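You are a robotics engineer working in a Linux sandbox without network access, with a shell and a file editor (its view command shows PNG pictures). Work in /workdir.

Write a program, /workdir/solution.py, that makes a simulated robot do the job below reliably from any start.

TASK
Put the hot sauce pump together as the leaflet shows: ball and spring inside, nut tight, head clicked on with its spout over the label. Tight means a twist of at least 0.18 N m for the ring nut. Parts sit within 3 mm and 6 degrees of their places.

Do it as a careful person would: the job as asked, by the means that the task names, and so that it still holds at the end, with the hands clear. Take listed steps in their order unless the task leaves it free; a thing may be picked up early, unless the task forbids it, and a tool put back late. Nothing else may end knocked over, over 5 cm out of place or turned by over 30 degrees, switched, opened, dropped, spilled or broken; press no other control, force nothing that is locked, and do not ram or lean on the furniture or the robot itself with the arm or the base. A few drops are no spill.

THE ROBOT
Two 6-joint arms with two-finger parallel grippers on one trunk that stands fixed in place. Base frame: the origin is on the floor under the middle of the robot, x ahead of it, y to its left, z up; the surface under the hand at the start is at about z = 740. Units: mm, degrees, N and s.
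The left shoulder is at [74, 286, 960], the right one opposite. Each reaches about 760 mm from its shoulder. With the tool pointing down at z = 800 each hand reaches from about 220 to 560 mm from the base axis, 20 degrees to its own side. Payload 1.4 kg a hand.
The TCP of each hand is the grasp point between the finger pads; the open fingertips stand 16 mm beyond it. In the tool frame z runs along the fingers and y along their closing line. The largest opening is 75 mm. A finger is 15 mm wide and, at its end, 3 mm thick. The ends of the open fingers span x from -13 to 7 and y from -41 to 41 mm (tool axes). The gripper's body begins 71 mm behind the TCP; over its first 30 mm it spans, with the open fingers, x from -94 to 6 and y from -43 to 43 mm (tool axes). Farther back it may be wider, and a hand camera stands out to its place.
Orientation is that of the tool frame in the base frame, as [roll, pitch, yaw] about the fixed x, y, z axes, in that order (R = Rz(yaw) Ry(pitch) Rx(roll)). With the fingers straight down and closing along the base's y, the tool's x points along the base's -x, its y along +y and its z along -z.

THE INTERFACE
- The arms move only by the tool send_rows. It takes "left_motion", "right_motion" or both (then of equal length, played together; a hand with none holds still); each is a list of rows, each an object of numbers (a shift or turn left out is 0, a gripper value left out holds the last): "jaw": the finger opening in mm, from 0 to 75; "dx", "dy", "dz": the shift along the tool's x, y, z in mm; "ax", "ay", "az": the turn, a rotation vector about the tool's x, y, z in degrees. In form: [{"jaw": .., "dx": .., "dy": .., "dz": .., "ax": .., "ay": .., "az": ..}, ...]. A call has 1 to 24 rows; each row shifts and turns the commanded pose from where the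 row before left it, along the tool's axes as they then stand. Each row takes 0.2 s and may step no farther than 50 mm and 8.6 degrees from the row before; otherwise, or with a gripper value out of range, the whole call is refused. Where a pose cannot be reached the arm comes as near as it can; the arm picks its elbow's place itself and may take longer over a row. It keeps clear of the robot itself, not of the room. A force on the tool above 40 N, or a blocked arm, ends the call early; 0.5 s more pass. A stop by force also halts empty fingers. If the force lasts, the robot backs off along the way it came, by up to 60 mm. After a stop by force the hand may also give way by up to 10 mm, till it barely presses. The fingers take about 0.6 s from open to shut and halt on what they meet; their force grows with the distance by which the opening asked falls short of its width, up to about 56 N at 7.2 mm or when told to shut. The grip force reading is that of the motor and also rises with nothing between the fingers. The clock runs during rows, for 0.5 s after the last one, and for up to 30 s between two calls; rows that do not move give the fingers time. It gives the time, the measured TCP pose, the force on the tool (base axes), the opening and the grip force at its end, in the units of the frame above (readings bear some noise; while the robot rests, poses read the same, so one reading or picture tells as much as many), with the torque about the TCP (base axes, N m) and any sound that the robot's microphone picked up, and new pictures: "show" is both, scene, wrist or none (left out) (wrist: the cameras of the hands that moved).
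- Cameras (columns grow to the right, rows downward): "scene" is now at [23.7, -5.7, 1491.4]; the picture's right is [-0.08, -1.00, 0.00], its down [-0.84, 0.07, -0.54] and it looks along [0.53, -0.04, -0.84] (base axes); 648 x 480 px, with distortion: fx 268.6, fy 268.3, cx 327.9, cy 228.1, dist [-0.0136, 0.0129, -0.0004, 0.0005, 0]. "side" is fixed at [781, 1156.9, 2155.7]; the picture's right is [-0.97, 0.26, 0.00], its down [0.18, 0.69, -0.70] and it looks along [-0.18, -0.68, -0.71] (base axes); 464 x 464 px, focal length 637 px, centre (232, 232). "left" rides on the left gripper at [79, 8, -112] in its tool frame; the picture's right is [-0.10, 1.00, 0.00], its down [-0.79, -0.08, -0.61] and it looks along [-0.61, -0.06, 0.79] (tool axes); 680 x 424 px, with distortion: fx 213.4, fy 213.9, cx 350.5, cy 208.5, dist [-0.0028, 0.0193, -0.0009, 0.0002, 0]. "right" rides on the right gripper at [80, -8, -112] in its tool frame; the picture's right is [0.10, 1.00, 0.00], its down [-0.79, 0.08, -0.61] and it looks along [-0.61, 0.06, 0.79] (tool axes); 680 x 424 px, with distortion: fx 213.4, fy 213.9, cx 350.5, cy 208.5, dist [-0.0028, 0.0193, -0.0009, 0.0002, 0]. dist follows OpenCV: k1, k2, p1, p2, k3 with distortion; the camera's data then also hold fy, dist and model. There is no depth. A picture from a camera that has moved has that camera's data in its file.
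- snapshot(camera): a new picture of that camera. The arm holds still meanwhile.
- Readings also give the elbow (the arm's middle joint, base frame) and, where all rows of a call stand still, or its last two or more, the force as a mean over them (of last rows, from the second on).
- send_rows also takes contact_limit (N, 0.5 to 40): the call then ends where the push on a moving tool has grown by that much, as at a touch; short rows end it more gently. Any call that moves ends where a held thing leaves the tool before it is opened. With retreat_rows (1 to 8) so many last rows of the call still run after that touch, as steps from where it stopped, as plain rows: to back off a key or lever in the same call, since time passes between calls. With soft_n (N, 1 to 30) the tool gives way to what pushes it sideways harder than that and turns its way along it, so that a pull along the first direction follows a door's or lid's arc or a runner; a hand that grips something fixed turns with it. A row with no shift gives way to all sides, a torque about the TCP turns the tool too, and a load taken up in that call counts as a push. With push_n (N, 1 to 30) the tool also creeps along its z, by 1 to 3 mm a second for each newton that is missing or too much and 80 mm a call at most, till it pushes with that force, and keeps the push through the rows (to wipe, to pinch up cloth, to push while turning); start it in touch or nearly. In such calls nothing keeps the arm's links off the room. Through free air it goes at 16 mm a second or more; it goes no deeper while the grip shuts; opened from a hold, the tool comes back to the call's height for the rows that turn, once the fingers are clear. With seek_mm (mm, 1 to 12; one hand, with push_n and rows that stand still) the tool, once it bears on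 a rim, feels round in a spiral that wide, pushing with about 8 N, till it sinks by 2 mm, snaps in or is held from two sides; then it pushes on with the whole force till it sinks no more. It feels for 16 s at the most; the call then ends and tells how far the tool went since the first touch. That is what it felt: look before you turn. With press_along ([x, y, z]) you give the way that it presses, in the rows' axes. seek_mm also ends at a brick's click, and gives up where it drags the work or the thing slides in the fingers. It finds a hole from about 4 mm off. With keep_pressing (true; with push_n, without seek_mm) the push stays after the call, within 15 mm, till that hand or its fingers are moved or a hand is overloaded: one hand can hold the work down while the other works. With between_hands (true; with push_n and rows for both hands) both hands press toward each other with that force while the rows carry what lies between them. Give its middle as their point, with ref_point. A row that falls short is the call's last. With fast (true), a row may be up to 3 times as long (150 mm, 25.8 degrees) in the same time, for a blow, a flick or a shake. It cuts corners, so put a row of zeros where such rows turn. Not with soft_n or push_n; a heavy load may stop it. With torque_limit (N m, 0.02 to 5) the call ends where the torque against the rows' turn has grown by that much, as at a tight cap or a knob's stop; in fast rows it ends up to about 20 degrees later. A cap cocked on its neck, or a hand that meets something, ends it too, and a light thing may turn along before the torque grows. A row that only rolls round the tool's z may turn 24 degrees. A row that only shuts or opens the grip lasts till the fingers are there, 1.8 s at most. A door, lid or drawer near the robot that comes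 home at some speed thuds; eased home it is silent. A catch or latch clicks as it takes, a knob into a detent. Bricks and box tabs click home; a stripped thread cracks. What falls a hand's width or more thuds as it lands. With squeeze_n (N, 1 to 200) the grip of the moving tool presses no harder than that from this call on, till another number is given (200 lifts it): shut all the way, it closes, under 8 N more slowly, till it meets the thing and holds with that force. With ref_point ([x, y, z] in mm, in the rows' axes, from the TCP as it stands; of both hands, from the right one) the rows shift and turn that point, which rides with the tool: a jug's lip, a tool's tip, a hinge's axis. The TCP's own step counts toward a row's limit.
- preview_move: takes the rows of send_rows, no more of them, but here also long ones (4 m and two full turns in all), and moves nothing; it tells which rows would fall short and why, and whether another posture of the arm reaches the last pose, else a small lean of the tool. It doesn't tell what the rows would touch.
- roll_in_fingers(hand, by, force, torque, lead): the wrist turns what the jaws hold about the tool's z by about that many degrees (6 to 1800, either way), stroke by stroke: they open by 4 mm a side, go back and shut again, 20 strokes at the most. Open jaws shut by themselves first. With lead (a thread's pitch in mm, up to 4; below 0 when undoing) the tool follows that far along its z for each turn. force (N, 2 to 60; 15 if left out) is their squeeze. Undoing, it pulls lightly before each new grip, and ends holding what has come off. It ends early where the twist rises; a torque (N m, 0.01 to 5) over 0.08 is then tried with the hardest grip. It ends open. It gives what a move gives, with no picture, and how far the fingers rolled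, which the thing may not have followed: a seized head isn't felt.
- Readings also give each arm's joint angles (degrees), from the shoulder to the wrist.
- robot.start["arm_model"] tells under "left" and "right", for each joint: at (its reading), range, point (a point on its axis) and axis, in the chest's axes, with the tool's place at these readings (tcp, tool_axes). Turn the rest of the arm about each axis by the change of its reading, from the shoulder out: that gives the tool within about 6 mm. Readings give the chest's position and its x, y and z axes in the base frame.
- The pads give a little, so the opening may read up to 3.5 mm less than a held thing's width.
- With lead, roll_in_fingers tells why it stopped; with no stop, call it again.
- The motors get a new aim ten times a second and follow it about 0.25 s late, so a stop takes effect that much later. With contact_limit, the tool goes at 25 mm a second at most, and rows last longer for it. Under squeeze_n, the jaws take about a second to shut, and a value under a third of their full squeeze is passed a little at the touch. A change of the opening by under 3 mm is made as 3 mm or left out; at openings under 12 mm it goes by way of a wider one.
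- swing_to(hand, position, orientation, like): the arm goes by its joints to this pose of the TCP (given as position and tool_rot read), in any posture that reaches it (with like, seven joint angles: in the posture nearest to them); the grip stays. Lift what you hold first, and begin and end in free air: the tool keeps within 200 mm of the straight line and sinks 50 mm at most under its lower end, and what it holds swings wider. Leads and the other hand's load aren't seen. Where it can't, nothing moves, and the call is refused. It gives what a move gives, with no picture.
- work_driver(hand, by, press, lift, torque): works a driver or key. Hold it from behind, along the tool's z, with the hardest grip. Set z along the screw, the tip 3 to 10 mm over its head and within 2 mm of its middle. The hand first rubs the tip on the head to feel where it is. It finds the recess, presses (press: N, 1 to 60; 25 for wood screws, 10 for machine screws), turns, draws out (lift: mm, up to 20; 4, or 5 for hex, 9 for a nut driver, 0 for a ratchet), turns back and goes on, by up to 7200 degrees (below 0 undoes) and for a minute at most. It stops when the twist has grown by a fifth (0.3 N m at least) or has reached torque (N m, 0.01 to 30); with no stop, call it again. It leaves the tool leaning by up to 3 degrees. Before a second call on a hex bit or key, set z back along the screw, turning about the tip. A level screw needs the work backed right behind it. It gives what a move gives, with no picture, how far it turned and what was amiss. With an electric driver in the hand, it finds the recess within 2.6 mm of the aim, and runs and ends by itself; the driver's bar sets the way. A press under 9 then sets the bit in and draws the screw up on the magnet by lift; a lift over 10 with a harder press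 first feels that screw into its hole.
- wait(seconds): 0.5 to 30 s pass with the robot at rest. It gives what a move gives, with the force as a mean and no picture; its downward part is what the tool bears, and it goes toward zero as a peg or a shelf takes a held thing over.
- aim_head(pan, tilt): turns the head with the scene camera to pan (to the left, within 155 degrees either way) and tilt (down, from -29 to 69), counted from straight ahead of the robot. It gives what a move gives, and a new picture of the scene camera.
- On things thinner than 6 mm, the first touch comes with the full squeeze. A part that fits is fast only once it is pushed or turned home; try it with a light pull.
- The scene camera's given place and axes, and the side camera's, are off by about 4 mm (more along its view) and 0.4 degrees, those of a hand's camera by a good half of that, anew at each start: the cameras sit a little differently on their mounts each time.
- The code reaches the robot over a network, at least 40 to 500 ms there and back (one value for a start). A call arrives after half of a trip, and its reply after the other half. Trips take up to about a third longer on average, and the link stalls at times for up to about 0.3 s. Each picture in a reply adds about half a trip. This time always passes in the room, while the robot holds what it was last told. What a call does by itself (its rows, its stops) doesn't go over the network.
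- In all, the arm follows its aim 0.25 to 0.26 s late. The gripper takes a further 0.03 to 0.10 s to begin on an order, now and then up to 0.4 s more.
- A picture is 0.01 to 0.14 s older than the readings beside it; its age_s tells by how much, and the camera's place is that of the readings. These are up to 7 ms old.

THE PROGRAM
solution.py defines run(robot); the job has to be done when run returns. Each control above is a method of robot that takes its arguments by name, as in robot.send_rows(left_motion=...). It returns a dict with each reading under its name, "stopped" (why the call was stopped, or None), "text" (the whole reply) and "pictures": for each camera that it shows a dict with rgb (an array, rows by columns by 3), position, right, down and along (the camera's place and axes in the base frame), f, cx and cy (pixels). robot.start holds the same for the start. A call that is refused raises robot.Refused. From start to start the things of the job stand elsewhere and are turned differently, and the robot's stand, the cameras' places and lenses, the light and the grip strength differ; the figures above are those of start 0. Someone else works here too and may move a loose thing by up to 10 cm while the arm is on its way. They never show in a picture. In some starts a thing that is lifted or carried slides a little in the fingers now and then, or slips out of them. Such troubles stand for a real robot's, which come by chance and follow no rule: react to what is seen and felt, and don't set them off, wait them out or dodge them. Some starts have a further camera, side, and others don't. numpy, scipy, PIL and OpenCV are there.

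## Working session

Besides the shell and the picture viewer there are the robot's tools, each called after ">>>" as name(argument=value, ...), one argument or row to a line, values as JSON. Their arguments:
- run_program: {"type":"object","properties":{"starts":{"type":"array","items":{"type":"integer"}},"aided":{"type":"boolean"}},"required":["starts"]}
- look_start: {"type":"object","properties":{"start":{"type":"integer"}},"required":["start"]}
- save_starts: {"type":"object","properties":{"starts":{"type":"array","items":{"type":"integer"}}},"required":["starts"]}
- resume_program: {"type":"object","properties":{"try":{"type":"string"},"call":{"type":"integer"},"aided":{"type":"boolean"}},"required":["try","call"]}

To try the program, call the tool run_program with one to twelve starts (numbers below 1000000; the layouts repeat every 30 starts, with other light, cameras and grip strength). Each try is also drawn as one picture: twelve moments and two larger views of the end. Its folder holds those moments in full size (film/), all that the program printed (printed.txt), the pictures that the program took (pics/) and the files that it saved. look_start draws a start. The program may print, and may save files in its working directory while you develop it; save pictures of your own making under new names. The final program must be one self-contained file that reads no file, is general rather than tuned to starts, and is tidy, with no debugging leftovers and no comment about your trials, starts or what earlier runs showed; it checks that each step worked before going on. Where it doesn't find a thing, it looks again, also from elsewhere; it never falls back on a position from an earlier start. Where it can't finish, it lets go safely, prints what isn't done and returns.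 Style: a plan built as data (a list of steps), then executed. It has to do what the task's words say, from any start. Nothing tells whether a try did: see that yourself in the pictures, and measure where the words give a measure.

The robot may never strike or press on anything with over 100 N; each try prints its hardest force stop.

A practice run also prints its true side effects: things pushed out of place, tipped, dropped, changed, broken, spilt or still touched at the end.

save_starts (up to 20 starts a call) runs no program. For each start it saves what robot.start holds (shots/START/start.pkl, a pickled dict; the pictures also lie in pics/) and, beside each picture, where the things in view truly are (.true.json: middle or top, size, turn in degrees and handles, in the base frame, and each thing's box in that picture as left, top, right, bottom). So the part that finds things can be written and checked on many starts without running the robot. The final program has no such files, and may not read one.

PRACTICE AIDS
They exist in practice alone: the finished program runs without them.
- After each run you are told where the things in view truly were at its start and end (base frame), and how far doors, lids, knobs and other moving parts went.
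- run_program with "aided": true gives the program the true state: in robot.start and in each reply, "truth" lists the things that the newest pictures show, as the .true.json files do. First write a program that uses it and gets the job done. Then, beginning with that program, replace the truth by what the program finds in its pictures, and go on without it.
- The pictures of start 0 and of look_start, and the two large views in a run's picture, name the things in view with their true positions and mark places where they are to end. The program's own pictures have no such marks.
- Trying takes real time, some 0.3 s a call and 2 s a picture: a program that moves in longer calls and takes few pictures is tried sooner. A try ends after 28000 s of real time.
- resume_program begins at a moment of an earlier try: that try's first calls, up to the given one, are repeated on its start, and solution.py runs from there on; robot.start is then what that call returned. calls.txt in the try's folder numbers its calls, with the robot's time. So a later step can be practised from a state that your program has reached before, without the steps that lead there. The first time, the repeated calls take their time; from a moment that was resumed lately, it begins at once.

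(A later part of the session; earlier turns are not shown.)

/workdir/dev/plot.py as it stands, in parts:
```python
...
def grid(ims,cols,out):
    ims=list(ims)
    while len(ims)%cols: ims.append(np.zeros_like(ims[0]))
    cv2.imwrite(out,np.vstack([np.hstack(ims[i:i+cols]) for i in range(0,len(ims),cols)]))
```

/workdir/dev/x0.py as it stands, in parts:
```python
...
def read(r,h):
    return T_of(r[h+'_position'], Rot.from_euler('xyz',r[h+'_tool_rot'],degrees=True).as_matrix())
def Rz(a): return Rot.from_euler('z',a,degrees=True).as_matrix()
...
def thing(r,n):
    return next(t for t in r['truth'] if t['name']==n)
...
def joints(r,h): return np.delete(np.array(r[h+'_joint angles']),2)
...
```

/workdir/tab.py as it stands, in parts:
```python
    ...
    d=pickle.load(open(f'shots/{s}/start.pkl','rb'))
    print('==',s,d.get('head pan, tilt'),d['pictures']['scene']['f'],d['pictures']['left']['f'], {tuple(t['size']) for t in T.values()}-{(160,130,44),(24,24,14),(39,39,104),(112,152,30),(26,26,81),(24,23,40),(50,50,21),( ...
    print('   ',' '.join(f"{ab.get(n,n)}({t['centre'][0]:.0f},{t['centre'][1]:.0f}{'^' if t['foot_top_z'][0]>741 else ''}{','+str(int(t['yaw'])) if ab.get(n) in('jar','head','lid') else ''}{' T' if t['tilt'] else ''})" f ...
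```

>>> run_program(
  starts=[2,4],
  aided=true,
)

```text
start 2: the program ran to its end; ended at 390 s after 106 calls; force stops 0; side effects: none; picture: runs/007_start2/film.png
truly, at the start (base frame, mm): steel sauce jar middle [568.0, 6.0, 796.0], turned 32.0 degrees; pump lid middle [374.0, -48.0, 755.0], turned -86.0 degrees; pump barrel middle [259.0, -193.0, 792.0], turned 95.0 degrees; valve ball middle [349.0, -268.0, 761.0], turned -26.0 degrees; pump spring middle [416.0, -194.0, 774.0], turned -132.0 degrees; pump plunger middle [353.0, -395.0, 780.0], turned 76.0 degrees; portion collar middle [386.0, 54.0, 747.0], turned -96.0 degrees; ring nut middle [533.0, -423.0, 750.0], turned -32.0 degrees; spout head middle [556.0, 259.0, 754.0], turned -15.0 degrees; drying board middle [345.0, -229.0, 762.0], turned -100.0 degrees
truly, at the end (base frame, mm): steel sauce jar middle [568.0, 6.0, 796.0], turned 32.0 degrees; pump lid middle [374.0, -48.0, 755.0], turned -86.0 degrees; pump barrel middle [259.0, -193.0, 792.0], turned 95.0 degrees; valve ball middle [349.0, -268.0, 761.0], turned -26.0 degrees; pump spring middle [416.0, -194.0, 774.0], turned -132.0 degrees; portion collar middle [386.0, 54.0, 747.0], turned -96.0 degrees; ring nut middle [533.0, -423.0, 750.0], turned -32.0 degrees; spout head middle [556.0, 259.0, 754.0], turned -15.0 degrees; drying board middle [345.0, -229.0, 762.0], turned -100.0 degrees; pump leaflet middle [826.0, -99.0, 873.0], turned -82.0 degrees
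.9, 21.7, 0.0, 96.5, 61.0, 90.5, 7.1] None
jaw 173.3 [378.7, 251.8, 901.9] err [-1.3  1.8  1.9] [-0.4 -1.   0.6] F [-2.4, -0.5, -0.6] [0.03, -0.01, -0.03] w 60.0 0.1 [7.9, 21.7, 0.0, 96.5, 60.9, 90.5, 7.3] None
jaw 175.6 [378.4, 251.9, 901.4] err [-1.6  1.9  1.4] [-0.4 -0.7  0.6] F [-4.3, 0.5, -0.1] [0.02, -0.05, -0.06] w 45.0 0.0 [7.9, 22.0, 0.0, 96.2, 61.2, 90.5, 7.3] None
jaw 178.0 [378.8, 251.9, 901.4] err [-1.2  1.9  1.4] [-0.4 -0.7  0.6] F [-2.2, 0.4, 0.2] [0.06, -0.02, 0.0] w 30.0 0.1 [7.9, 22.0, 0.0, 96.2, 61.2, 90.5, 7.3] None
jaw 180.3 [378.9, 251.7, 901.2] err [-1.1  1.7  1.2] [-0.4 -0.8  0.6] F [-2.8, 0.1, -0.3] [0.05, 0.0, -0.01] w 15.0 0.0 [7.9, 22.0, 0.0, 96.1, 61.2, 90.5, 7.3] None
jaw 182.6 [379.0, 251.7, 901.3] err [-1.   1.7  1.3] [-0.4 -0.8  0.6] F [-2.3, 0.5, -0.8] [0.0, -0.01, -0.02] w 6.0 0.0 [7.9, 22.0, 0.0, 96.1, 61.2, 90.5, 7.3] None
jaw 184.8 [379.1, 251.7, 901.3] err [-0.9  1.7  1.3] [-0.4 -0.8  0.6] F [-2.8, 0.1, -0.3] [0.04, -0.05, -0.02] w 0.0 40.5 [7.9, 22.0, 0.0, 96.1, 61.2, 90.5, 7.3] None
jaw 187.1 [379.2, 251.8, 901.3] err [-0.8  1.8  1.3] [-0.4 -0.8  0.6] F [-1.3, 0.0, -0.2] [0.05, -0.01, -0.04] w 20.1 0.0 [7.9, 22.0, 0.0, 96.1, 61.2, 90.5, 7.3] None
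jaw 338.1 [381.1, -250.1, 894.8] err [ 1.1 -0.1 -5.2] [0.8 0.9 0.4] F [2.6, 0.5, -0.4] [-0.06, 0.03, 0.0] w 75.0 0.0 [8.0, 24.4, 0.0, 94.5, 62.1, 90.6, 8.4] None
jaw 340.5 [381.1, -249.9, 894.9] err [ 1.1  0.1 -5.1] [0.6 1.  0.1] F [2.7, 1.4, 0.2] [-0.05, 0.02, -0.02] w 60.0 0.1 [8.0, 24.4, 0.0, 94.5, 62.1, 90.4, 8.1] None
jaw 342.8 [381.0, -250.0, 895.0] err [ 1.  0. -5.] [0.6 1.  0.2] F [2.6, 0.4, -0.6] [0.02, 0.0, -0.03] w 45.0 0.0 [8.0, 24.4, 0.0, 94.5, 62.1, 90.5, 8.2] None
jaw 345.2 [381.0, -250.0, 895.0] err [ 1.  0. -5.] [0.6 0.9 0.2] F [3.0, 0.4, 0.3] [-0.05, 0.0, 0.01] w 30.0 0.1 [8.0, 24.4, 0.0, 94.6, 62.1, 90.5, 8.2] None
jaw 347.6 [380.9, -250.1, 895.1] err [ 0.9 -0.1 -4.9] [0.6 0.9 0.2] F [1.7, 1.2, 0.3] [-0.03, 0.0, -0.03] w 15.0 0.2 [8.0, 24.3, 0.0, 94.6, 62.1, 90.5, 8.2] None
jaw 349.9 [380.9, -250.1, 895.1] err [ 0.9 -0.1 -4.9] [0.6 0.9 0.1] F [2.4, 0.8, -0.5] [-0.02, 0.04, -0.01] w 6.0 0.0 [8.0, 24.3, 0.0, 94.6, 62.1, 90.5, 8.1] None
jaw 352.2 [380.9, -250.2, 895.1] err [ 0.9 -0.2 -4.9] [0.6 0.9 0.2] F [2.6, -0.1, 0.1] [0.01, 0.03, -0.01] w 0.0 42.1 [8.0, 24.3, 0.0, 94.6, 62.1, 90.5, 8.2] None
jaw 354.6 [380.8, -250.2, 895.1] err [ 0.8 -0.2 -4.9] [0.6 0.9 0.1] F [3.2, 0.4, -0.2] [-0.03, 0.01, -0.05] w 20.1 0.1 [8.0, 24.3, 0.0, 94.6, 62.1, 90.5, 8.1] None

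start 4: the program ran to its end; ended at 387 s after 110 calls; force stops 0; side effects: none; picture: runs/007_start4/film.png
truly, at the start (base frame, mm): steel sauce jar middle [346.0, -123.0, 796.0], turned 90.0 degrees; pump lid middle [429.0, 75.0, 755.0], turned -80.0 degrees; pump barrel middle [603.0, 16.0, 792.0], turned 9.0 degrees; valve ball middle [354.0, -239.0, 747.0], turned 27.0 degrees; pump spring middle [592.0, -144.0, 760.0], turned 52.0 degrees; pump plunger middle [399.0, -29.0, 780.0], turned 169.0 degrees; portion collar middle [506.0, -52.0, 747.0], turned -179.0 degrees; ring nut middle [423.0, -511.0, 750.0], turned 74.0 degrees; spout head middle [583.0, 296.0, 754.0], turned 8.0 degrees; drying board middle [470.0, -280.0, 762.0], turned -90.0 degrees
truly, at the end (base frame, mm): steel sauce jar middle [346.0, -123.0, 796.0], turned 90.0 degrees; pump lid middle [429.0, 75.0, 755.0], turned -80.0 degrees; pump barrel middle [603.0, 16.0, 792.0], turned 9.0 degrees; valve ball middle [354.0, -239.0, 747.0], turned 27.0 degrees; pump spring middle [592.0, -144.0, 760.0], turned 52.0 degrees; pump plunger middle [399.0, -29.0, 780.0], turned 169.0 degrees; portion collar middle [506.0, -52.0, 747.0], turned -179.0 degrees; ring nut middle [423.0, -511.0, 750.0], turned 74.0 degrees; spout head middle [583.0, 296.0, 754.0], turned 8.0 degrees; drying board middle [470.0, -280.0, 762.0], turned -90.0 degrees; pump leaflet middle [792.0, 6.0, 873.0], turned -85.0 degrees
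 w 75.0 0.0 [8.1, 22.3, 0.0, 95.5, 61.6, 90.5, 8.3] None
jaw 174.3 [379.8, 249.7, 902.2] err [-0.2 -0.3  2.2] [-0.4 -0.6 -0.3] F [-2.0, 0.3, -1.3] [0.04, 0.0, 0.03] w 60.1 0.0 [8.0, 22.3, 0.0, 95.5, 61.6, 90.5, 8.3] None
jaw 176.5 [380.0, 249.9, 902.3] err [ 0.  -0.1  2.3] [-0.4 -0.7 -0.1] F [-1.8, -0.1, 0.0] [0.03, -0.01, 0.01] w 45.0 0.1 [8.0, 22.3, 0.0, 95.5, 61.6, 90.5, 8.1] None
jaw 178.8 [380.4, 250.1, 902.3] err [0.4 0.1 2.3] [-0.4 -0.7 -0.1] F [-2.1, -0.6, 0.4] [-0.01, -0.05, 0.01] w 30.1 0.0 [8.0, 22.3, 0.0, 95.4, 61.6, 90.5, 8.1] None
jaw 181.0 [380.6, 250.1, 902.2] err [0.6 0.1 2.2] [-0.4 -0.7 -0.1] F [-2.5, -0.7, -0.7] [0.02, -0.03, -0.01] w 14.9 0.0 [8.0, 22.3, 0.0, 95.4, 61.6, 90.5, 8.1] None
jaw 183.1 [380.6, 250.2, 902.3] err [0.6 0.2 2.3] [-0.4 -0.7 -0.1] F [-3.1, 0.1, -0.3] [0.03, 0.0, 0.01] w 5.9 0.0 [8.0, 22.3, 0.0, 95.4, 61.6, 90.4, 8.1] None
jaw 185.4 [380.9, 250.2, 902.2] err [0.9 0.2 2.2] [-0.3 -0.7 -0.2] F [-2.3, -1.1, -0.4] [0.02, 0.03, 0.0] w 0.0 44.9 [7.9, 22.4, 0.0, 95.4, 61.6, 90.4, 8.1] None
jaw 187.6 [380.9, 250.3, 902.3] err [0.9 0.3 2.3] [-0.3 -0.7 -0.2] F [-2.6, -0.7, -0.4] [0.03, -0.03, 0.0] w 20.1 0.1 [7.9, 22.4, 0.0, 95.3, 61.6, 90.4, 8.1] None
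jaw 337.4 [380.7, -249.0, 894.4] err [ 0.7  1.  -5.6] [1.  1.4 0.3] F [4.2, 1.5, -0.5] [-0.04, 0.05, -0.01] w 75.0 0.0 [8.3, 24.9, 0.0, 94.1, 62.5, 90.8, 8.5] None
jaw 339.6 [380.6, -248.8, 894.5] err [ 0.6  1.2 -5.5] [0.8 1.4 0.3] F [3.1, 0.7, -0.7] [-0.04, 0.0, 0.01] w 60.1 0.1 [8.2, 24.8, 0.0, 94.1, 62.5, 90.6, 8.5] None
jaw 341.8 [380.6, -248.8, 894.9] err [ 0.6  1.2 -5.1] [0.6 1.1 0.2] F [2.6, 0.6, -0.7] [-0.01, -0.01, -0.01] w 45.0 0.0 [8.2, 24.5, 0.0, 94.5, 62.2, 90.5, 8.3] None
jaw 344.1 [380.5, -248.9, 894.9] err [ 0.5  1.1 -5.1] [0.7 1.1 0.2] F [2.7, 1.2, 0.1] [-0.01, 0.0, -0.02] w 30.1 0.0 [8.2, 24.5, 0.0, 94.5, 62.2, 90.5, 8.4] None
jaw 346.3 [380.7, -248.8, 894.9] err [ 0.7  1.2 -5.1] [0.5 1.  0.2] F [3.7, 1.3, 0.7] [-0.04, 0.03, -0.03] w 14.9 0.0 [8.1, 24.4, 0.0, 94.5, 62.1, 90.4, 8.3] None
jaw 348.4 [380.7, -248.9, 894.9] err [ 0.7  1.1 -5.1] [0.5 1.  0.2] F [2.7, 0.9, -1.2] [-0.02, 0.03, 0.02] w 5.9 0.0 [8.1, 24.4, 0.0, 94.5, 62.1, 90.4, 8.4] None
jaw 350.6 [380.6, -248.9, 894.9] err [ 0.6  1.1 -5.1] [0.6 1.  0.2] F [1.4, 1.1, 0.1] [-0.03, 0.03, 0.0] w 0.0 44.7 [8.1, 24.4, 0.0, 94.6, 62.1, 90.4, 8.4] None
jaw 352.9 [380.5, -249.0, 894.9] err [ 0.5  1.  -5.1] [0.6 1.  0.2] F [2.6, 0.9, 0.8] [0.0, 0.01, 0.05] w 20.1 0.1 [8.1, 24.4, 0.0, 94.6, 62.1, 90.4, 8.4] None
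```

```bash
cd /workdir; P=runs/007_start2/pics; python3 - <<'E'
import pickle,cv2,numpy as np
L=pickle.load(open('runs/007_start2/log.pkl','rb'))
J=[r for r in L if r['tag']=='jaw'];O=[r for r in L if r['tag']=='other']
ims=[J[0]['pictures']['left']['rgb'],J[3]['pictures']['left']['rgb'],J[6]['pictures']['left']['rgb'],J[8]['pictures']['right']['rgb']]+[r['pictures']['left']['rgb'][::-1,::-1] for r in O]
ims=[(255*(i[:,:,::-1]/255.)**.6).astype(np.uint8) for i in ims]
cv2.imwrite('v/a.png',np.vstack([np.hstack(ims[i:i+3]) for i in (0,3,6)]))
E
```

```text
(no output)
```

View /workdir/v/a.png

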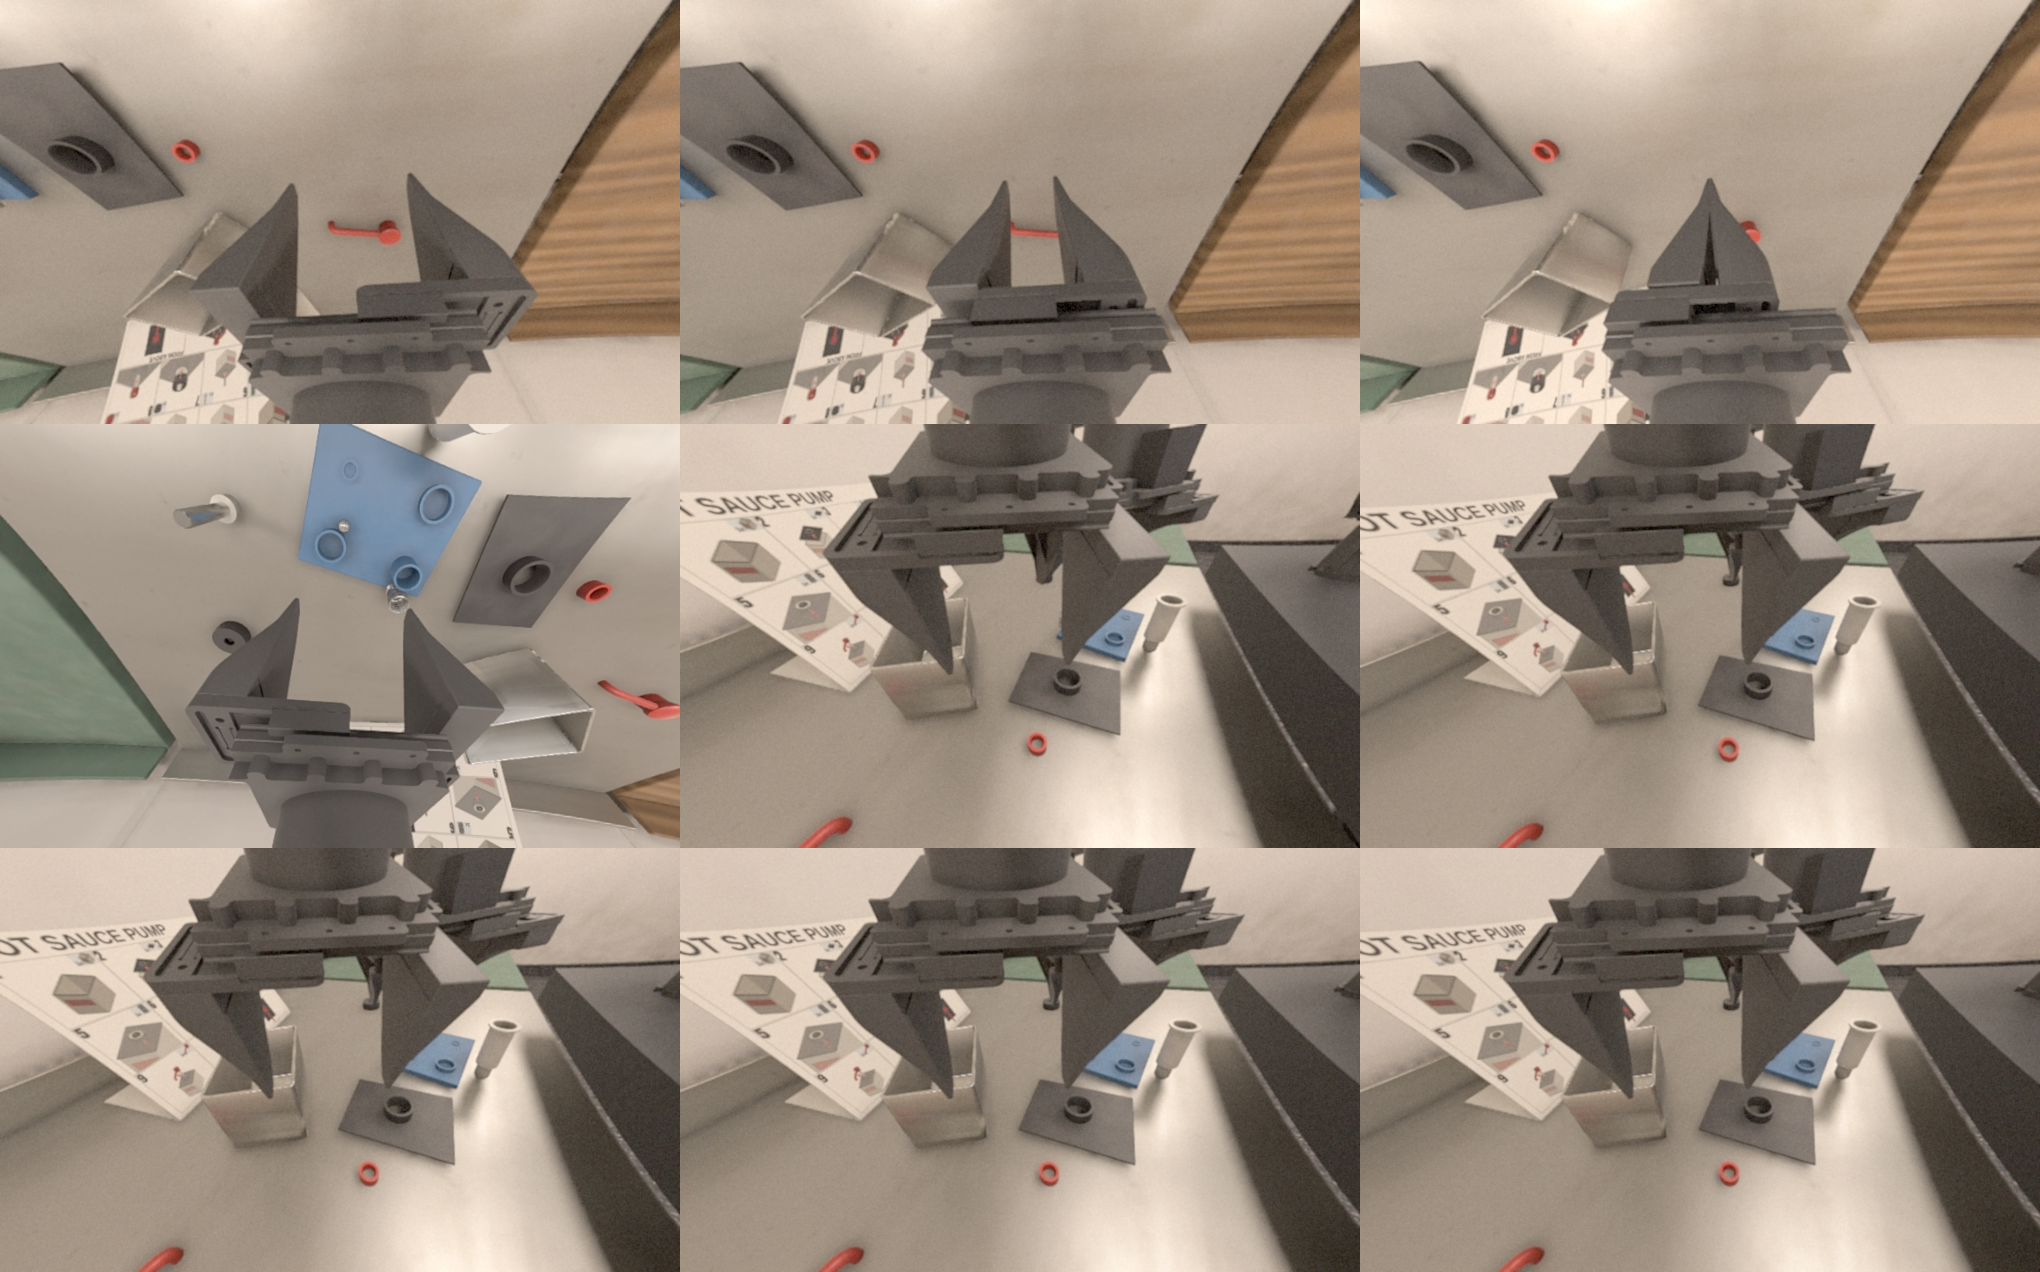

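```bash
cd /workdir; mkdir -p src; cat > src/a_geometry.py <<'E'
import math
from dataclasses import dataclass, field

import cv2
import numpy as np
from scipy import ndimage
from scipy.spatial.transform import Rotation

# --------------------------------------------------------------------------- geometry (mm, degrees)

X, Y, Z = np.eye(3)
TABLE = 740.0


def norm(v):
    return float(np.linalg.norm(v))


def unit(v):
    v = np.asarray(v, float)
    return v / (np.linalg.norm(v, axis=-1, keepdims=True) + 1e-12)


def turn(vector):
    """Rotation matrix of a rotation vector."""
    return cv2.Rodrigues(np.radians(np.asarray(vector, float)))[0]


def turn_of(matrix):
    """Rotation vector of a rotation matrix."""
    return Rotation.from_matrix(matrix[:3, :3]).as_rotvec(degrees=True)


def frame(position=(0, 0, 0), axes=np.eye(3)):
    pose = np.eye(4)
    pose[:3, :3], pose[:3, 3] = axes, position
    return pose


def inverse(pose):
    return frame(-pose[:3, :3].T @ pose[:3, 3], pose[:3, :3].T)


def carry(pose, points):
    return np.asarray(points, float) @ pose[:3, :3].T + pose[:3, 3]


def moved(pose, shift):
    return frame(pose[:3, 3] + shift, pose[:3, :3])


def nudged(pose, step):
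    """The pose shifted by step[:3] and turned about its own origin by step[3:], in the outer axes."""
    return frame(pose[:3, 3] + step[:3], turn(step[3:]) @ pose[:3, :3])


def gap(pose, origin):
    """The step that nudges origin to pose."""
    return np.r_[pose[:3, 3] - origin[:3, 3], turn_of(pose[:3, :3] @ origin[:3, :3].T)]


def swing_onto(a, b):
    """The shortest rotation that takes direction a to direction b."""
    axis = np.cross(a, b)
    if norm(axis) < 1e-9:
        axis = np.cross(a, X if abs(unit(a)[0]) < 0.9 else Y)
    return turn(unit(axis) * angle_between(a, b))


def angle_between(a, b):
    return math.degrees(math.atan2(norm(np.cross(a, b)), np.dot(a, b)))


def bearing(v):
    return math.degrees(math.atan2(v[1], v[0]))


def toward(degrees):
    return np.array([math.cos(math.radians(degrees)), math.sin(math.radians(degrees)), 0.0])


def wrap(degrees, period=360.0):
    return (degrees + period / 2) % period - period / 2


def flat(v):
    return np.array([v[0], v[1], 0.0])


E
cat > src/b_solids.py <<'E'
# --------------------------------------------------------------------------- solids and their edges
# edges(eye) gives points, tangents, outward directions and whether each point lies on the outline;
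# depth(eye, ends) gives how far each sight line from the eye to an end runs through the solid.


def span_between(origin, step, low, high):
    step = np.where(np.abs(step) < 1e-9, 1e-9, step)
    a, b = (low - origin) / step, (high - origin) / step
    return np.minimum(a, b), np.maximum(a, b)


def span_within(origin, step, radius):
    a = np.einsum("ij,ij->i", step, step) + 1e-12
    b = step @ origin
    root = np.sqrt(np.maximum(b * b - a * (origin @ origin - radius ** 2), 0))
    return (-b - root) / a, (-b + root) / a


def overlap(*spans):
    low, high = 0.0, 1.0
    for a, b in spans:
        low, high = np.maximum(low, a), np.minimum(high, b)
    return np.maximum(high - low, 0)


def spokes(count):
    a = (np.arange(count) + 0.5) * 2 * math.pi / count
    return np.c_[np.cos(a), np.sin(a), np.zeros(count)]


def segment(a, b, outward, outline, pitch):
    count = max(2, int(norm(b - a) / pitch))
    share = (np.arange(count)[:, None] + 0.5) / count
    return a + share * (b - a), np.tile(unit(b - a), (count, 1)), np.tile(outward, (count, 1)), np.full(count, outline)


@dataclass
class Round:
    """A cylinder along z, with a bore if that is given."""
    radius: float
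    low: float
    high: float
    bore: float = 0.0
    rims: str = "low high"
    at: np.ndarray = None

    def edges(self, eye, pitch):
        found = []
        for name, z, up in (("low", self.low, -1), ("high", self.high, 1)):
            for radius, side in ((self.radius, 1), (self.bore, -1)):
                if radius and name in self.rims:
                    out = spokes(max(12, int(2 * math.pi * radius / pitch)))
                    points = radius * out + z * Z
                    wall_seen = side * np.einsum("ij,ij->i", out, eye - points) > 0
                    face_seen = up * (eye[2] - z) > 0
                    outward = side * out if face_seen else np.tile(up * Z, (len(out), 1))
                    keep = wall_seen | face_seen
                    found.append((points[keep], np.cross(Z, out)[keep], outward[keep], (wall_seen != face_seen)[keep]))
        away = norm(eye[:2])
        if away > self.radius:
            for side in (-1, 1):
                out = toward(bearing(eye) + side * math.degrees(math.acos(self.radius / away)))
                found.append(segment(self.radius * out + self.low * Z, self.radius * out + self.high * Z, out, True, pitch))
        return found

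    def depth(self, eye, ends):
        step = ends - eye
        spans = [span_between(eye[2], step[:, 2], self.low, self.high), span_within(eye[:2], step[:, :2], self.radius)]
        inside = overlap(*spans)
        if self.bore:
            inside = inside - overlap(*spans, span_within(eye[:2], step[:, :2], self.bore))
        return inside * np.linalg.norm(step, axis=1)


@dataclass
class Block:
    """A box about the z axis; with a wall it is open at the top and at the bottom."""
    half_x: float
    half_y: float
    low: float
    high: float
    wall: float = 0.0
    rims: str = "low high"
    at: np.ndarray = None

    def edges(self, eye, pitch):
        low, high = np.array([-self.half_x, -self.half_y, self.low]), np.array([self.half_x, self.half_y, self.high])
        seen, found = (eye < low, eye > high), []
        for along, i, j in ((0, 1, 2), (1, 0, 2), (2, 0, 1)):
            for m, n in ((0, 0), (0, 1), (1, 0), (1, 1)):
                if along != 2 and ("low", "high")[n] not in self.rims or not (seen[m][i] or seen[n][j]):
                    continue
                a, outward = low.copy(), np.zeros(3)
                a[i], a[j] = (low, high)[m][i], (low, high)[n][j]
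                b = a.copy()
                b[along] = high[along]
                outward[i if seen[n][j] else j] = 2 * (m if seen[n][j] else n) - 1
                found.append(segment(a, b, outward, seen[m][i] != seen[n][j], 1.5 * pitch))
        return found

    def depth(self, eye, ends):
        step = ends - eye

        def sides(inset):
            return [span_between(eye[i], step[:, i], inset - half, half - inset)
                    for i, half in enumerate((self.half_x, self.half_y))]

        spans = [span_between(eye[2], step[:, 2], self.low, self.high)] + sides(0)
        inside = overlap(*spans)
        if self.wall:
            inside = inside - overlap(*spans, *sides(self.wall))
        return inside * np.linalg.norm(step, axis=1)


@dataclass
class Sphere:
    radius: float
    at: np.ndarray = None

    def edges(self, eye, pitch):
        sine = self.radius / norm(eye)
        ring = spokes(max(12, int(2 * math.pi * self.radius / pitch))) @ swing_onto(Z, eye).T
        out = sine * unit(eye) + math.sqrt(max(1 - sine ** 2, 0)) * ring
        return [(self.radius * out, np.cross(unit(eye), ring), out, np.full(len(out), True))]

    def depth(self, eye, ends):
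        step = ends - eye
        return overlap(span_within(eye, step, self.radius)) * np.linalg.norm(step, axis=1)


@dataclass
class Shape:
    """The solids of one thing. Its tint is the way its colour differs from what is usually behind it."""
    solids: list
    tint: tuple = (0, 0, 0)

    def edges(self, eye, pitch):
        found = []
        for solid in self.solids:
            if solid.at is None:
                found += solid.edges(eye, pitch)
            else:
                axes = solid.at[:3, :3].T
                found += [(carry(solid.at, p), t @ axes, o @ axes, outline)
                          for p, t, o, outline in solid.edges(carry(inverse(solid.at), eye), pitch)]
        return [np.concatenate(column) for column in zip(*found)]

    def depth(self, eye, ends):
        total = np.zeros(len(ends))
        for solid in self.solids:
            if solid.at is None:
                total += solid.depth(eye, ends)
            else:
                back = inverse(solid.at)
                total += solid.depth(carry(back, eye), carry(back, ends))
        return total


E
cat > dev/lib.py <<'E'
import sys,glob,pickle,time,os
def load(*prefixes,ns=None):
    ns={'__name__':'__main__'} if ns is None else ns
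    for f in sorted(glob.glob('/workdir/src/*.py')):
        if not prefixes or os.path.basename(f)[0] in prefixes: exec(compile(open(f).read(),f,'exec'),ns)
    return ns
E
cat > dev/cal0.py <<'E'
from lib import *; load('a','b',ns=globals())
from scipy.optimize import least_squares
import x0
np.set_printoptions(precision=2,suppress=True,linewidth=160)
class V:
    def __init__(s,p,mask=None):
        s.rgb=p['rgb']; s.pose=frame(p['position'],Rotation.from_matrix(np.c_[p['right'],p['down'],p['along']]).as_matrix())
        s.f=np.array([p['f'],p.get('fy',p['f'])]); s.c=np.array([p['cx'],p['cy']]); s.k=p.get('dist',np.zeros(5))
        im=cv2.GaussianBlur(s.rgb.astype(np.float32),(0,0),.7); s.gx=cv2.Sobel(im,-1,1,0,ksize=1)/2; s.gy=cv2.Sobel(im,-1,0,1,ksize=1)/2
        s.mask=np.ones(s.rgb.shape[:2],np.uint8) if mask is None else mask
    def px(s,P):
        x=P[:,:2]/np.maximum(P[:,2:],1); r=(x*x).sum(1,keepdims=True); k=s.k; xy=x[:,:1]*x[:,1:]
        x=x*(1+k[0]*r+k[1]*r*r+k[4]*r**3)+np.c_[2*k[2]*xy+k[3]*(r+2*x[:,:1]**2),k[2]*(r+2*x[:,1:]**2)+2*k[3]*xy]
        return x*s.f+s.c-OFF
OFF=0.0
def samp(im,uv): 
    uv=uv.astype(np.float32); return cv2.remap(im,uv[...,0],uv[...,1],cv2.INTER_LINEAR)
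def sample(v,shape,T,pitch=2):  # T cam<-body
    eye=inverse(T)[:3,3]; P,D,O,out=shape.edges(eye,pitch)
    ok=shape.depth(eye,P+0.15*O+unit(eye-P)*.3)<.05
    beyond=eye+(P+O*.7-eye)*3; out=out&(shape.depth(eye,beyond)<.05)
    C=carry(T,P); u=v.px(C); t=unit(v.px(carry(T,P+.1*D))-u); n=np.c_[-t[:,1],t[:,0]]; n*=np.sign(((v.px(carry(T,P+.1*O))-u)*n).sum(1))[:,None]
    H,W=v.mask.shape; ok&=(C[:,2]>20)&(u[:,0]>3)&(u[:,1]>3)&(u[:,0]<W-4)&(u[:,1]<H-4)
    ok[ok]=v.mask[u[ok,1].astype(int),u[ok,0].astype(int)]>0
    return P,u,n,out,ok
def resp(v,uv,n,out,tint):
    gx,gy=samp(v.gx,uv),samp(v.gy,uv); nx,ny=n[:,None,None,0],n[:,None,None,1]
    d=gx*nx+gy*ny; c=gy*nx-gx*ny; s=np.sqrt((d*d).mean(2))-.7*np.sqrt((c*c).mean(2))
    if any(tint): s=np.where(out[:,None]&(d@np.array(tint,np.float32)>0),0,s)
    return np.maximum(s,0)
def match(v,u,n,out,tint,sig):
    ts=np.arange(-math.ceil(2.5*sig)-1,math.ceil(2.5*sig)+1.1,1.); s=resp(v,u[:,None]+ts[None,:,None]*n[:,None],n,out,tint)
    pk=(s[:,1:-1]>=s[:,:-2])&(s[:,1:-1]>s[:,2:]); q=s[:,1:-1]**2/(s[:,1:-1]**2+9)
    sc=pk*q*np.exp(-ts[1:-1]**2/2/sig**2); j=sc.argmax(1); i=np.arange(len(u)); a,b,c=s[i,j],s[i,j+1],s[i,j+2]
    return ts[j+1]+np.clip(.5*(a-c)/np.minimum(a-2*b+c,-1e-6),-.5,.5),(q*pk)[i,j]
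def fit(v,shape,T,sigs=(6,4,3,2,1.5,1,1),prior=(30,8),pitch=2):
    T0=T.copy()
    for sig in sigs:
        P,u,n,out,ok=sample(v,shape,T,pitch)
        if ok.sum()<10: return T,0,None
        P,u,n,out=P[ok],u[ok],n[ok],out[ok]; t,w=match(v,u,n,out,shape.tint,sig); m=u+t[:,None]*n
        for it in range(3):
            r=((v.px(carry(T,P))-m)*n).sum(1)
            J=np.array([(((v.px(carry(nudged(T,d*.01),P))-m)*n).sum(1)-r)/.01 for d in np.eye(6)]).T
            ww=w/(1+(r/(.5*sig))**2); L=np.diag(1/np.repeat(prior,3)**2.)
            T=nudged(T,-np.linalg.solve(J.T@(J*ww[:,None])+L,J.T@(ww*r)+L@gap(T,T0)))
    r=((v.px(carry(T,P))-m)*n).sum(1)
    return T,float((w*np.exp(-r**2/2/.5**2)).mean()),(P,m,n,w,r,ok)
def search(v,shape,T,R=36,k=3):
    P,u,n,out,ok=sample(v,shape,T,4); u,n,out=u[ok],n[ok],out[ok]
    if len(u)<10: return []
    g=np.arange(-R,R+1,1.5); S=np.stack(np.meshgrid(g,g),-1).reshape(-1,2)
    s=resp(v,u[:,None]+S[None],n,out,shape.tint); s=(s/(s+4)).mean(0).reshape(len(g),-1); s=cv2.GaussianBlur(s,(0,0),1.2)
    pk=np.flatnonzero((s==ndimage.maximum_filter(s,5)).ravel()); pk=pk[np.argsort(-s.ravel()[pk])[:k]]
    c=carry(T,P[ok]).mean(0)
    return [frame((0,0,0),swing_onto(c,c+np.r_[S[i]/v.f*c[2],0]))@T for i in pk]
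def locate(v,shape,T,**k):
    return max([fit(v,shape,U,**k) for U in search(v,shape,T)]+[(T,0,None)],key=lambda x:x[1])
def draw(v,shape,T,res=None,half=None,size=400,g=.6):
    P,u,n,out,ok=sample(v,shape,T,2); u=u[ok]
    if not len(u): return np.zeros((size,size,3),np.uint8)
    c=(u.min(0)+u.max(0))/2; h=half or (u.max(0)-u.min(0)).max()/2+8; k=size/2/h
    M=np.array([[-k,0,size/2+k*c[0]],[0,-k,size/2+k*c[1]]]); im=cv2.warpAffine((255*(v.rgb[:,:,::-1]/255.)**g).astype(np.uint8),M,(size,size),flags=cv2.INTER_CUBIC)
    for p in u@M[:,:2].T+M[:,2]: cv2.circle(im,tuple((p*8).astype(int)),8,(0,255,0),-1,cv2.LINE_AA,3)
    return im
def gmask(h):
    m=np.ones((424,680),np.uint8); poly=np.array([(280,172),(306,172),(306,290),(345,272),(400,272),(398,160),(420,160),(500,235),(548,290),(490,424),(220,424),(180,285)])
    if h=='right': poly=np.c_[701-poly[:,0],poly[:,1]]
    cv2.fillPoly(m,[poly],0); return m
def truth_pose(t): return frame([*t['centre'][:2],t['foot_top_z'][0]],turn(Z*t['yaw']))
def lidshape(d): return Shape([Block(d[0],d[1],d[2],d[3]),Round(d[4],d[3],d[5],d[6])],(-1,-1,-1))
if __name__=='__main__' and sys.argv[0].endswith('cal0.py'):
    from plot import grid
    sh=lidshape([56,76,10,13,21,30,17]); ims=[]
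    for run in ('007_start2','007_start4'):
        L=[r for r in pickle.load(open(f'../runs/{run}/log.pkl','rb')) if r['tag']=='lid']
        for r in L[::4]:
            h=r['hand']; v=V(r['pictures'][h],gmask(h)); W=truth_pose(x0.thing(r,'pump lid'))
            t=time.time(); T,sc,res=locate(v,sh,inverse(v.pose)@W)
            cam=W@inverse(T); tool=x0.read(r,h); true=cam@inverse(v.pose)@tool
            print(h,round(sc,2),gap(true,tool),x0.joints(r,h),round(time.time()-t,2)); ims.append(draw(v,sh,T))
    grid(ims[:6]+ims[-6:],4,'../v/a.png')
E
cd dev; python3 cal0.py
```

```text
left 0.51 [ 2.95  1.43 -1.25  1.67 -1.44  1.23] [ 33.8   3.6 122.5  20.8  97.6  15.5] 0.17
left 0.56 [ 2.55 -2.04 -4.64  0.96 -0.82 -0.34] [ 47.4  36.1  72.8  67.2  93.9 -75.9] 0.12
left 0.59 [ 2.9  -2.85 -4.53  1.35 -2.92  0.37] [ 55.   29.4  81.5  56.   92.8 -12.5] 0.14
left 0.43 [ 4.45 -6.12 -1.06  3.36 -1.07 -0.68] [27.5 37.  76.6 69.  80.8 15. ] 0.12
left 0.63 [ 5.07 -1.2  -6.74  1.23 -2.95  0.02] [58.1 39.8 67.5 63.7 86.5 -2.2] 0.14
left 0.56 [-1.97 -5.13  1.81  2.88 -1.55  0.94] [ 29.4  15.5 109.1  22.3  81.3 -60.5] 0.1
left 0.56 [ 1.87 -3.08 -6.61  1.13 -2.95  0.28] [ 59.9  29.9  84.8  52.4  85.8 -25.8] 0.14
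right 0.63 [ 0.99 -0.16  0.28 -1.33 -1.19  2.5 ] [ 43.6  18.   97.5  60.9 101.  -17.8] 0.13
right 0.71 [ 1.74  3.71 -2.   -2.92 -0.09  2.18] [ 57.8  44.6  64.7  53.1 109.6 -74.9] 0.14
right 0.63 [ 2.47 -6.87 -4.09 -0.89 -1.62  1.63] [ 35.2  12.2 108.2  41.7  76.6  11.1] 0.15
right 0.71 [ 1.67 -4.34 -0.4  -0.36 -1.47  2.82] [36.4 42.6 64.  74.5 75.4  4.6] 0.11
right 0.53 [ 4.56  1.58  1.87 -2.17 -0.96  1.8 ] [ 37.6  -2.  121.4  51.5  77.3 -38.5] 0.12
right 0.5 [ 0.07  1.87  2.16 -2.04 -0.45  2.43] [ 24.2  18.4  97.7  48.   91.7 -12.2] 0.13
left 0.62 [ 3.58  7.62 -4.74  0.97  0.82  1.87] [ 26.3  16.5 101.2  52.2 104.9  22.9] 0.17
left 0.6 [ 4.79  5.53 -9.61  1.32  1.17  2.09] [ 29.3   1.8 121.   34.6  82.6   8.8] 0.16
left 0.72 [ 2.97  7.75 -4.08  1.93  1.96  1.54] [22.4 30.1 89.4 52.6 69.7 28.2] 0.14
left 0.55 [ 6.94  9.43 -8.28  2.42  1.9   2.16] [ 37.4   4.6 123.7  22.6  90.5  74.2] 0.12
left 0.57 [  2.77   3.34 -10.43   0.84   1.59   2.12] [ 18.3  -4.5 131.3  23.4  86.7  31.5] 0.14
left 0.58 [ 5.1   8.82 -4.81  2.58  1.68  1.91] [ 36.2  10.8 112.1  40.1  98.7  73.1] 0.14
left 0.61 [ 4.57  7.29 -7.91  3.08  1.12  1.8 ] [ 36.7  17.3 106.6  43.   85.5  61.3] 0.12
right 0.68 [ 0.94 -0.57 -0.93  0.48 -1.38 -0.37] [53.3 43.2 62.2 66.9 94.5  1.6] 0.13
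right 0.66 [-0.6   3.54 -2.15 -1.03 -2.24 -0.37] [50.8 53.5 40.1 75.2 92.  55.9] 0.12
right 0.6 [ 0.43 -1.19  0.14  0.97 -0.86 -0.02] [52.7 40.3 68.2 58.4 93.3 26.3] 0.12
right 0.63 [ 0.29  1.67 -2.81 -0.25 -1.84 -0.47] [ 31.8  12.2 110.1  40.4  73.6  48.9] 0.15
right 0.53 [-2.72  4.96  4.53 -1.18 -2.26  0.04] [ 35.9  35.1  75.3  68.6  83.7 -68.5] 0.1
right 0.57 [-3.21  2.06 -1.11 -0.23 -1.9  -0.61] [31.  31.5 83.2 45.3 76.9  6.8] 0.16
```

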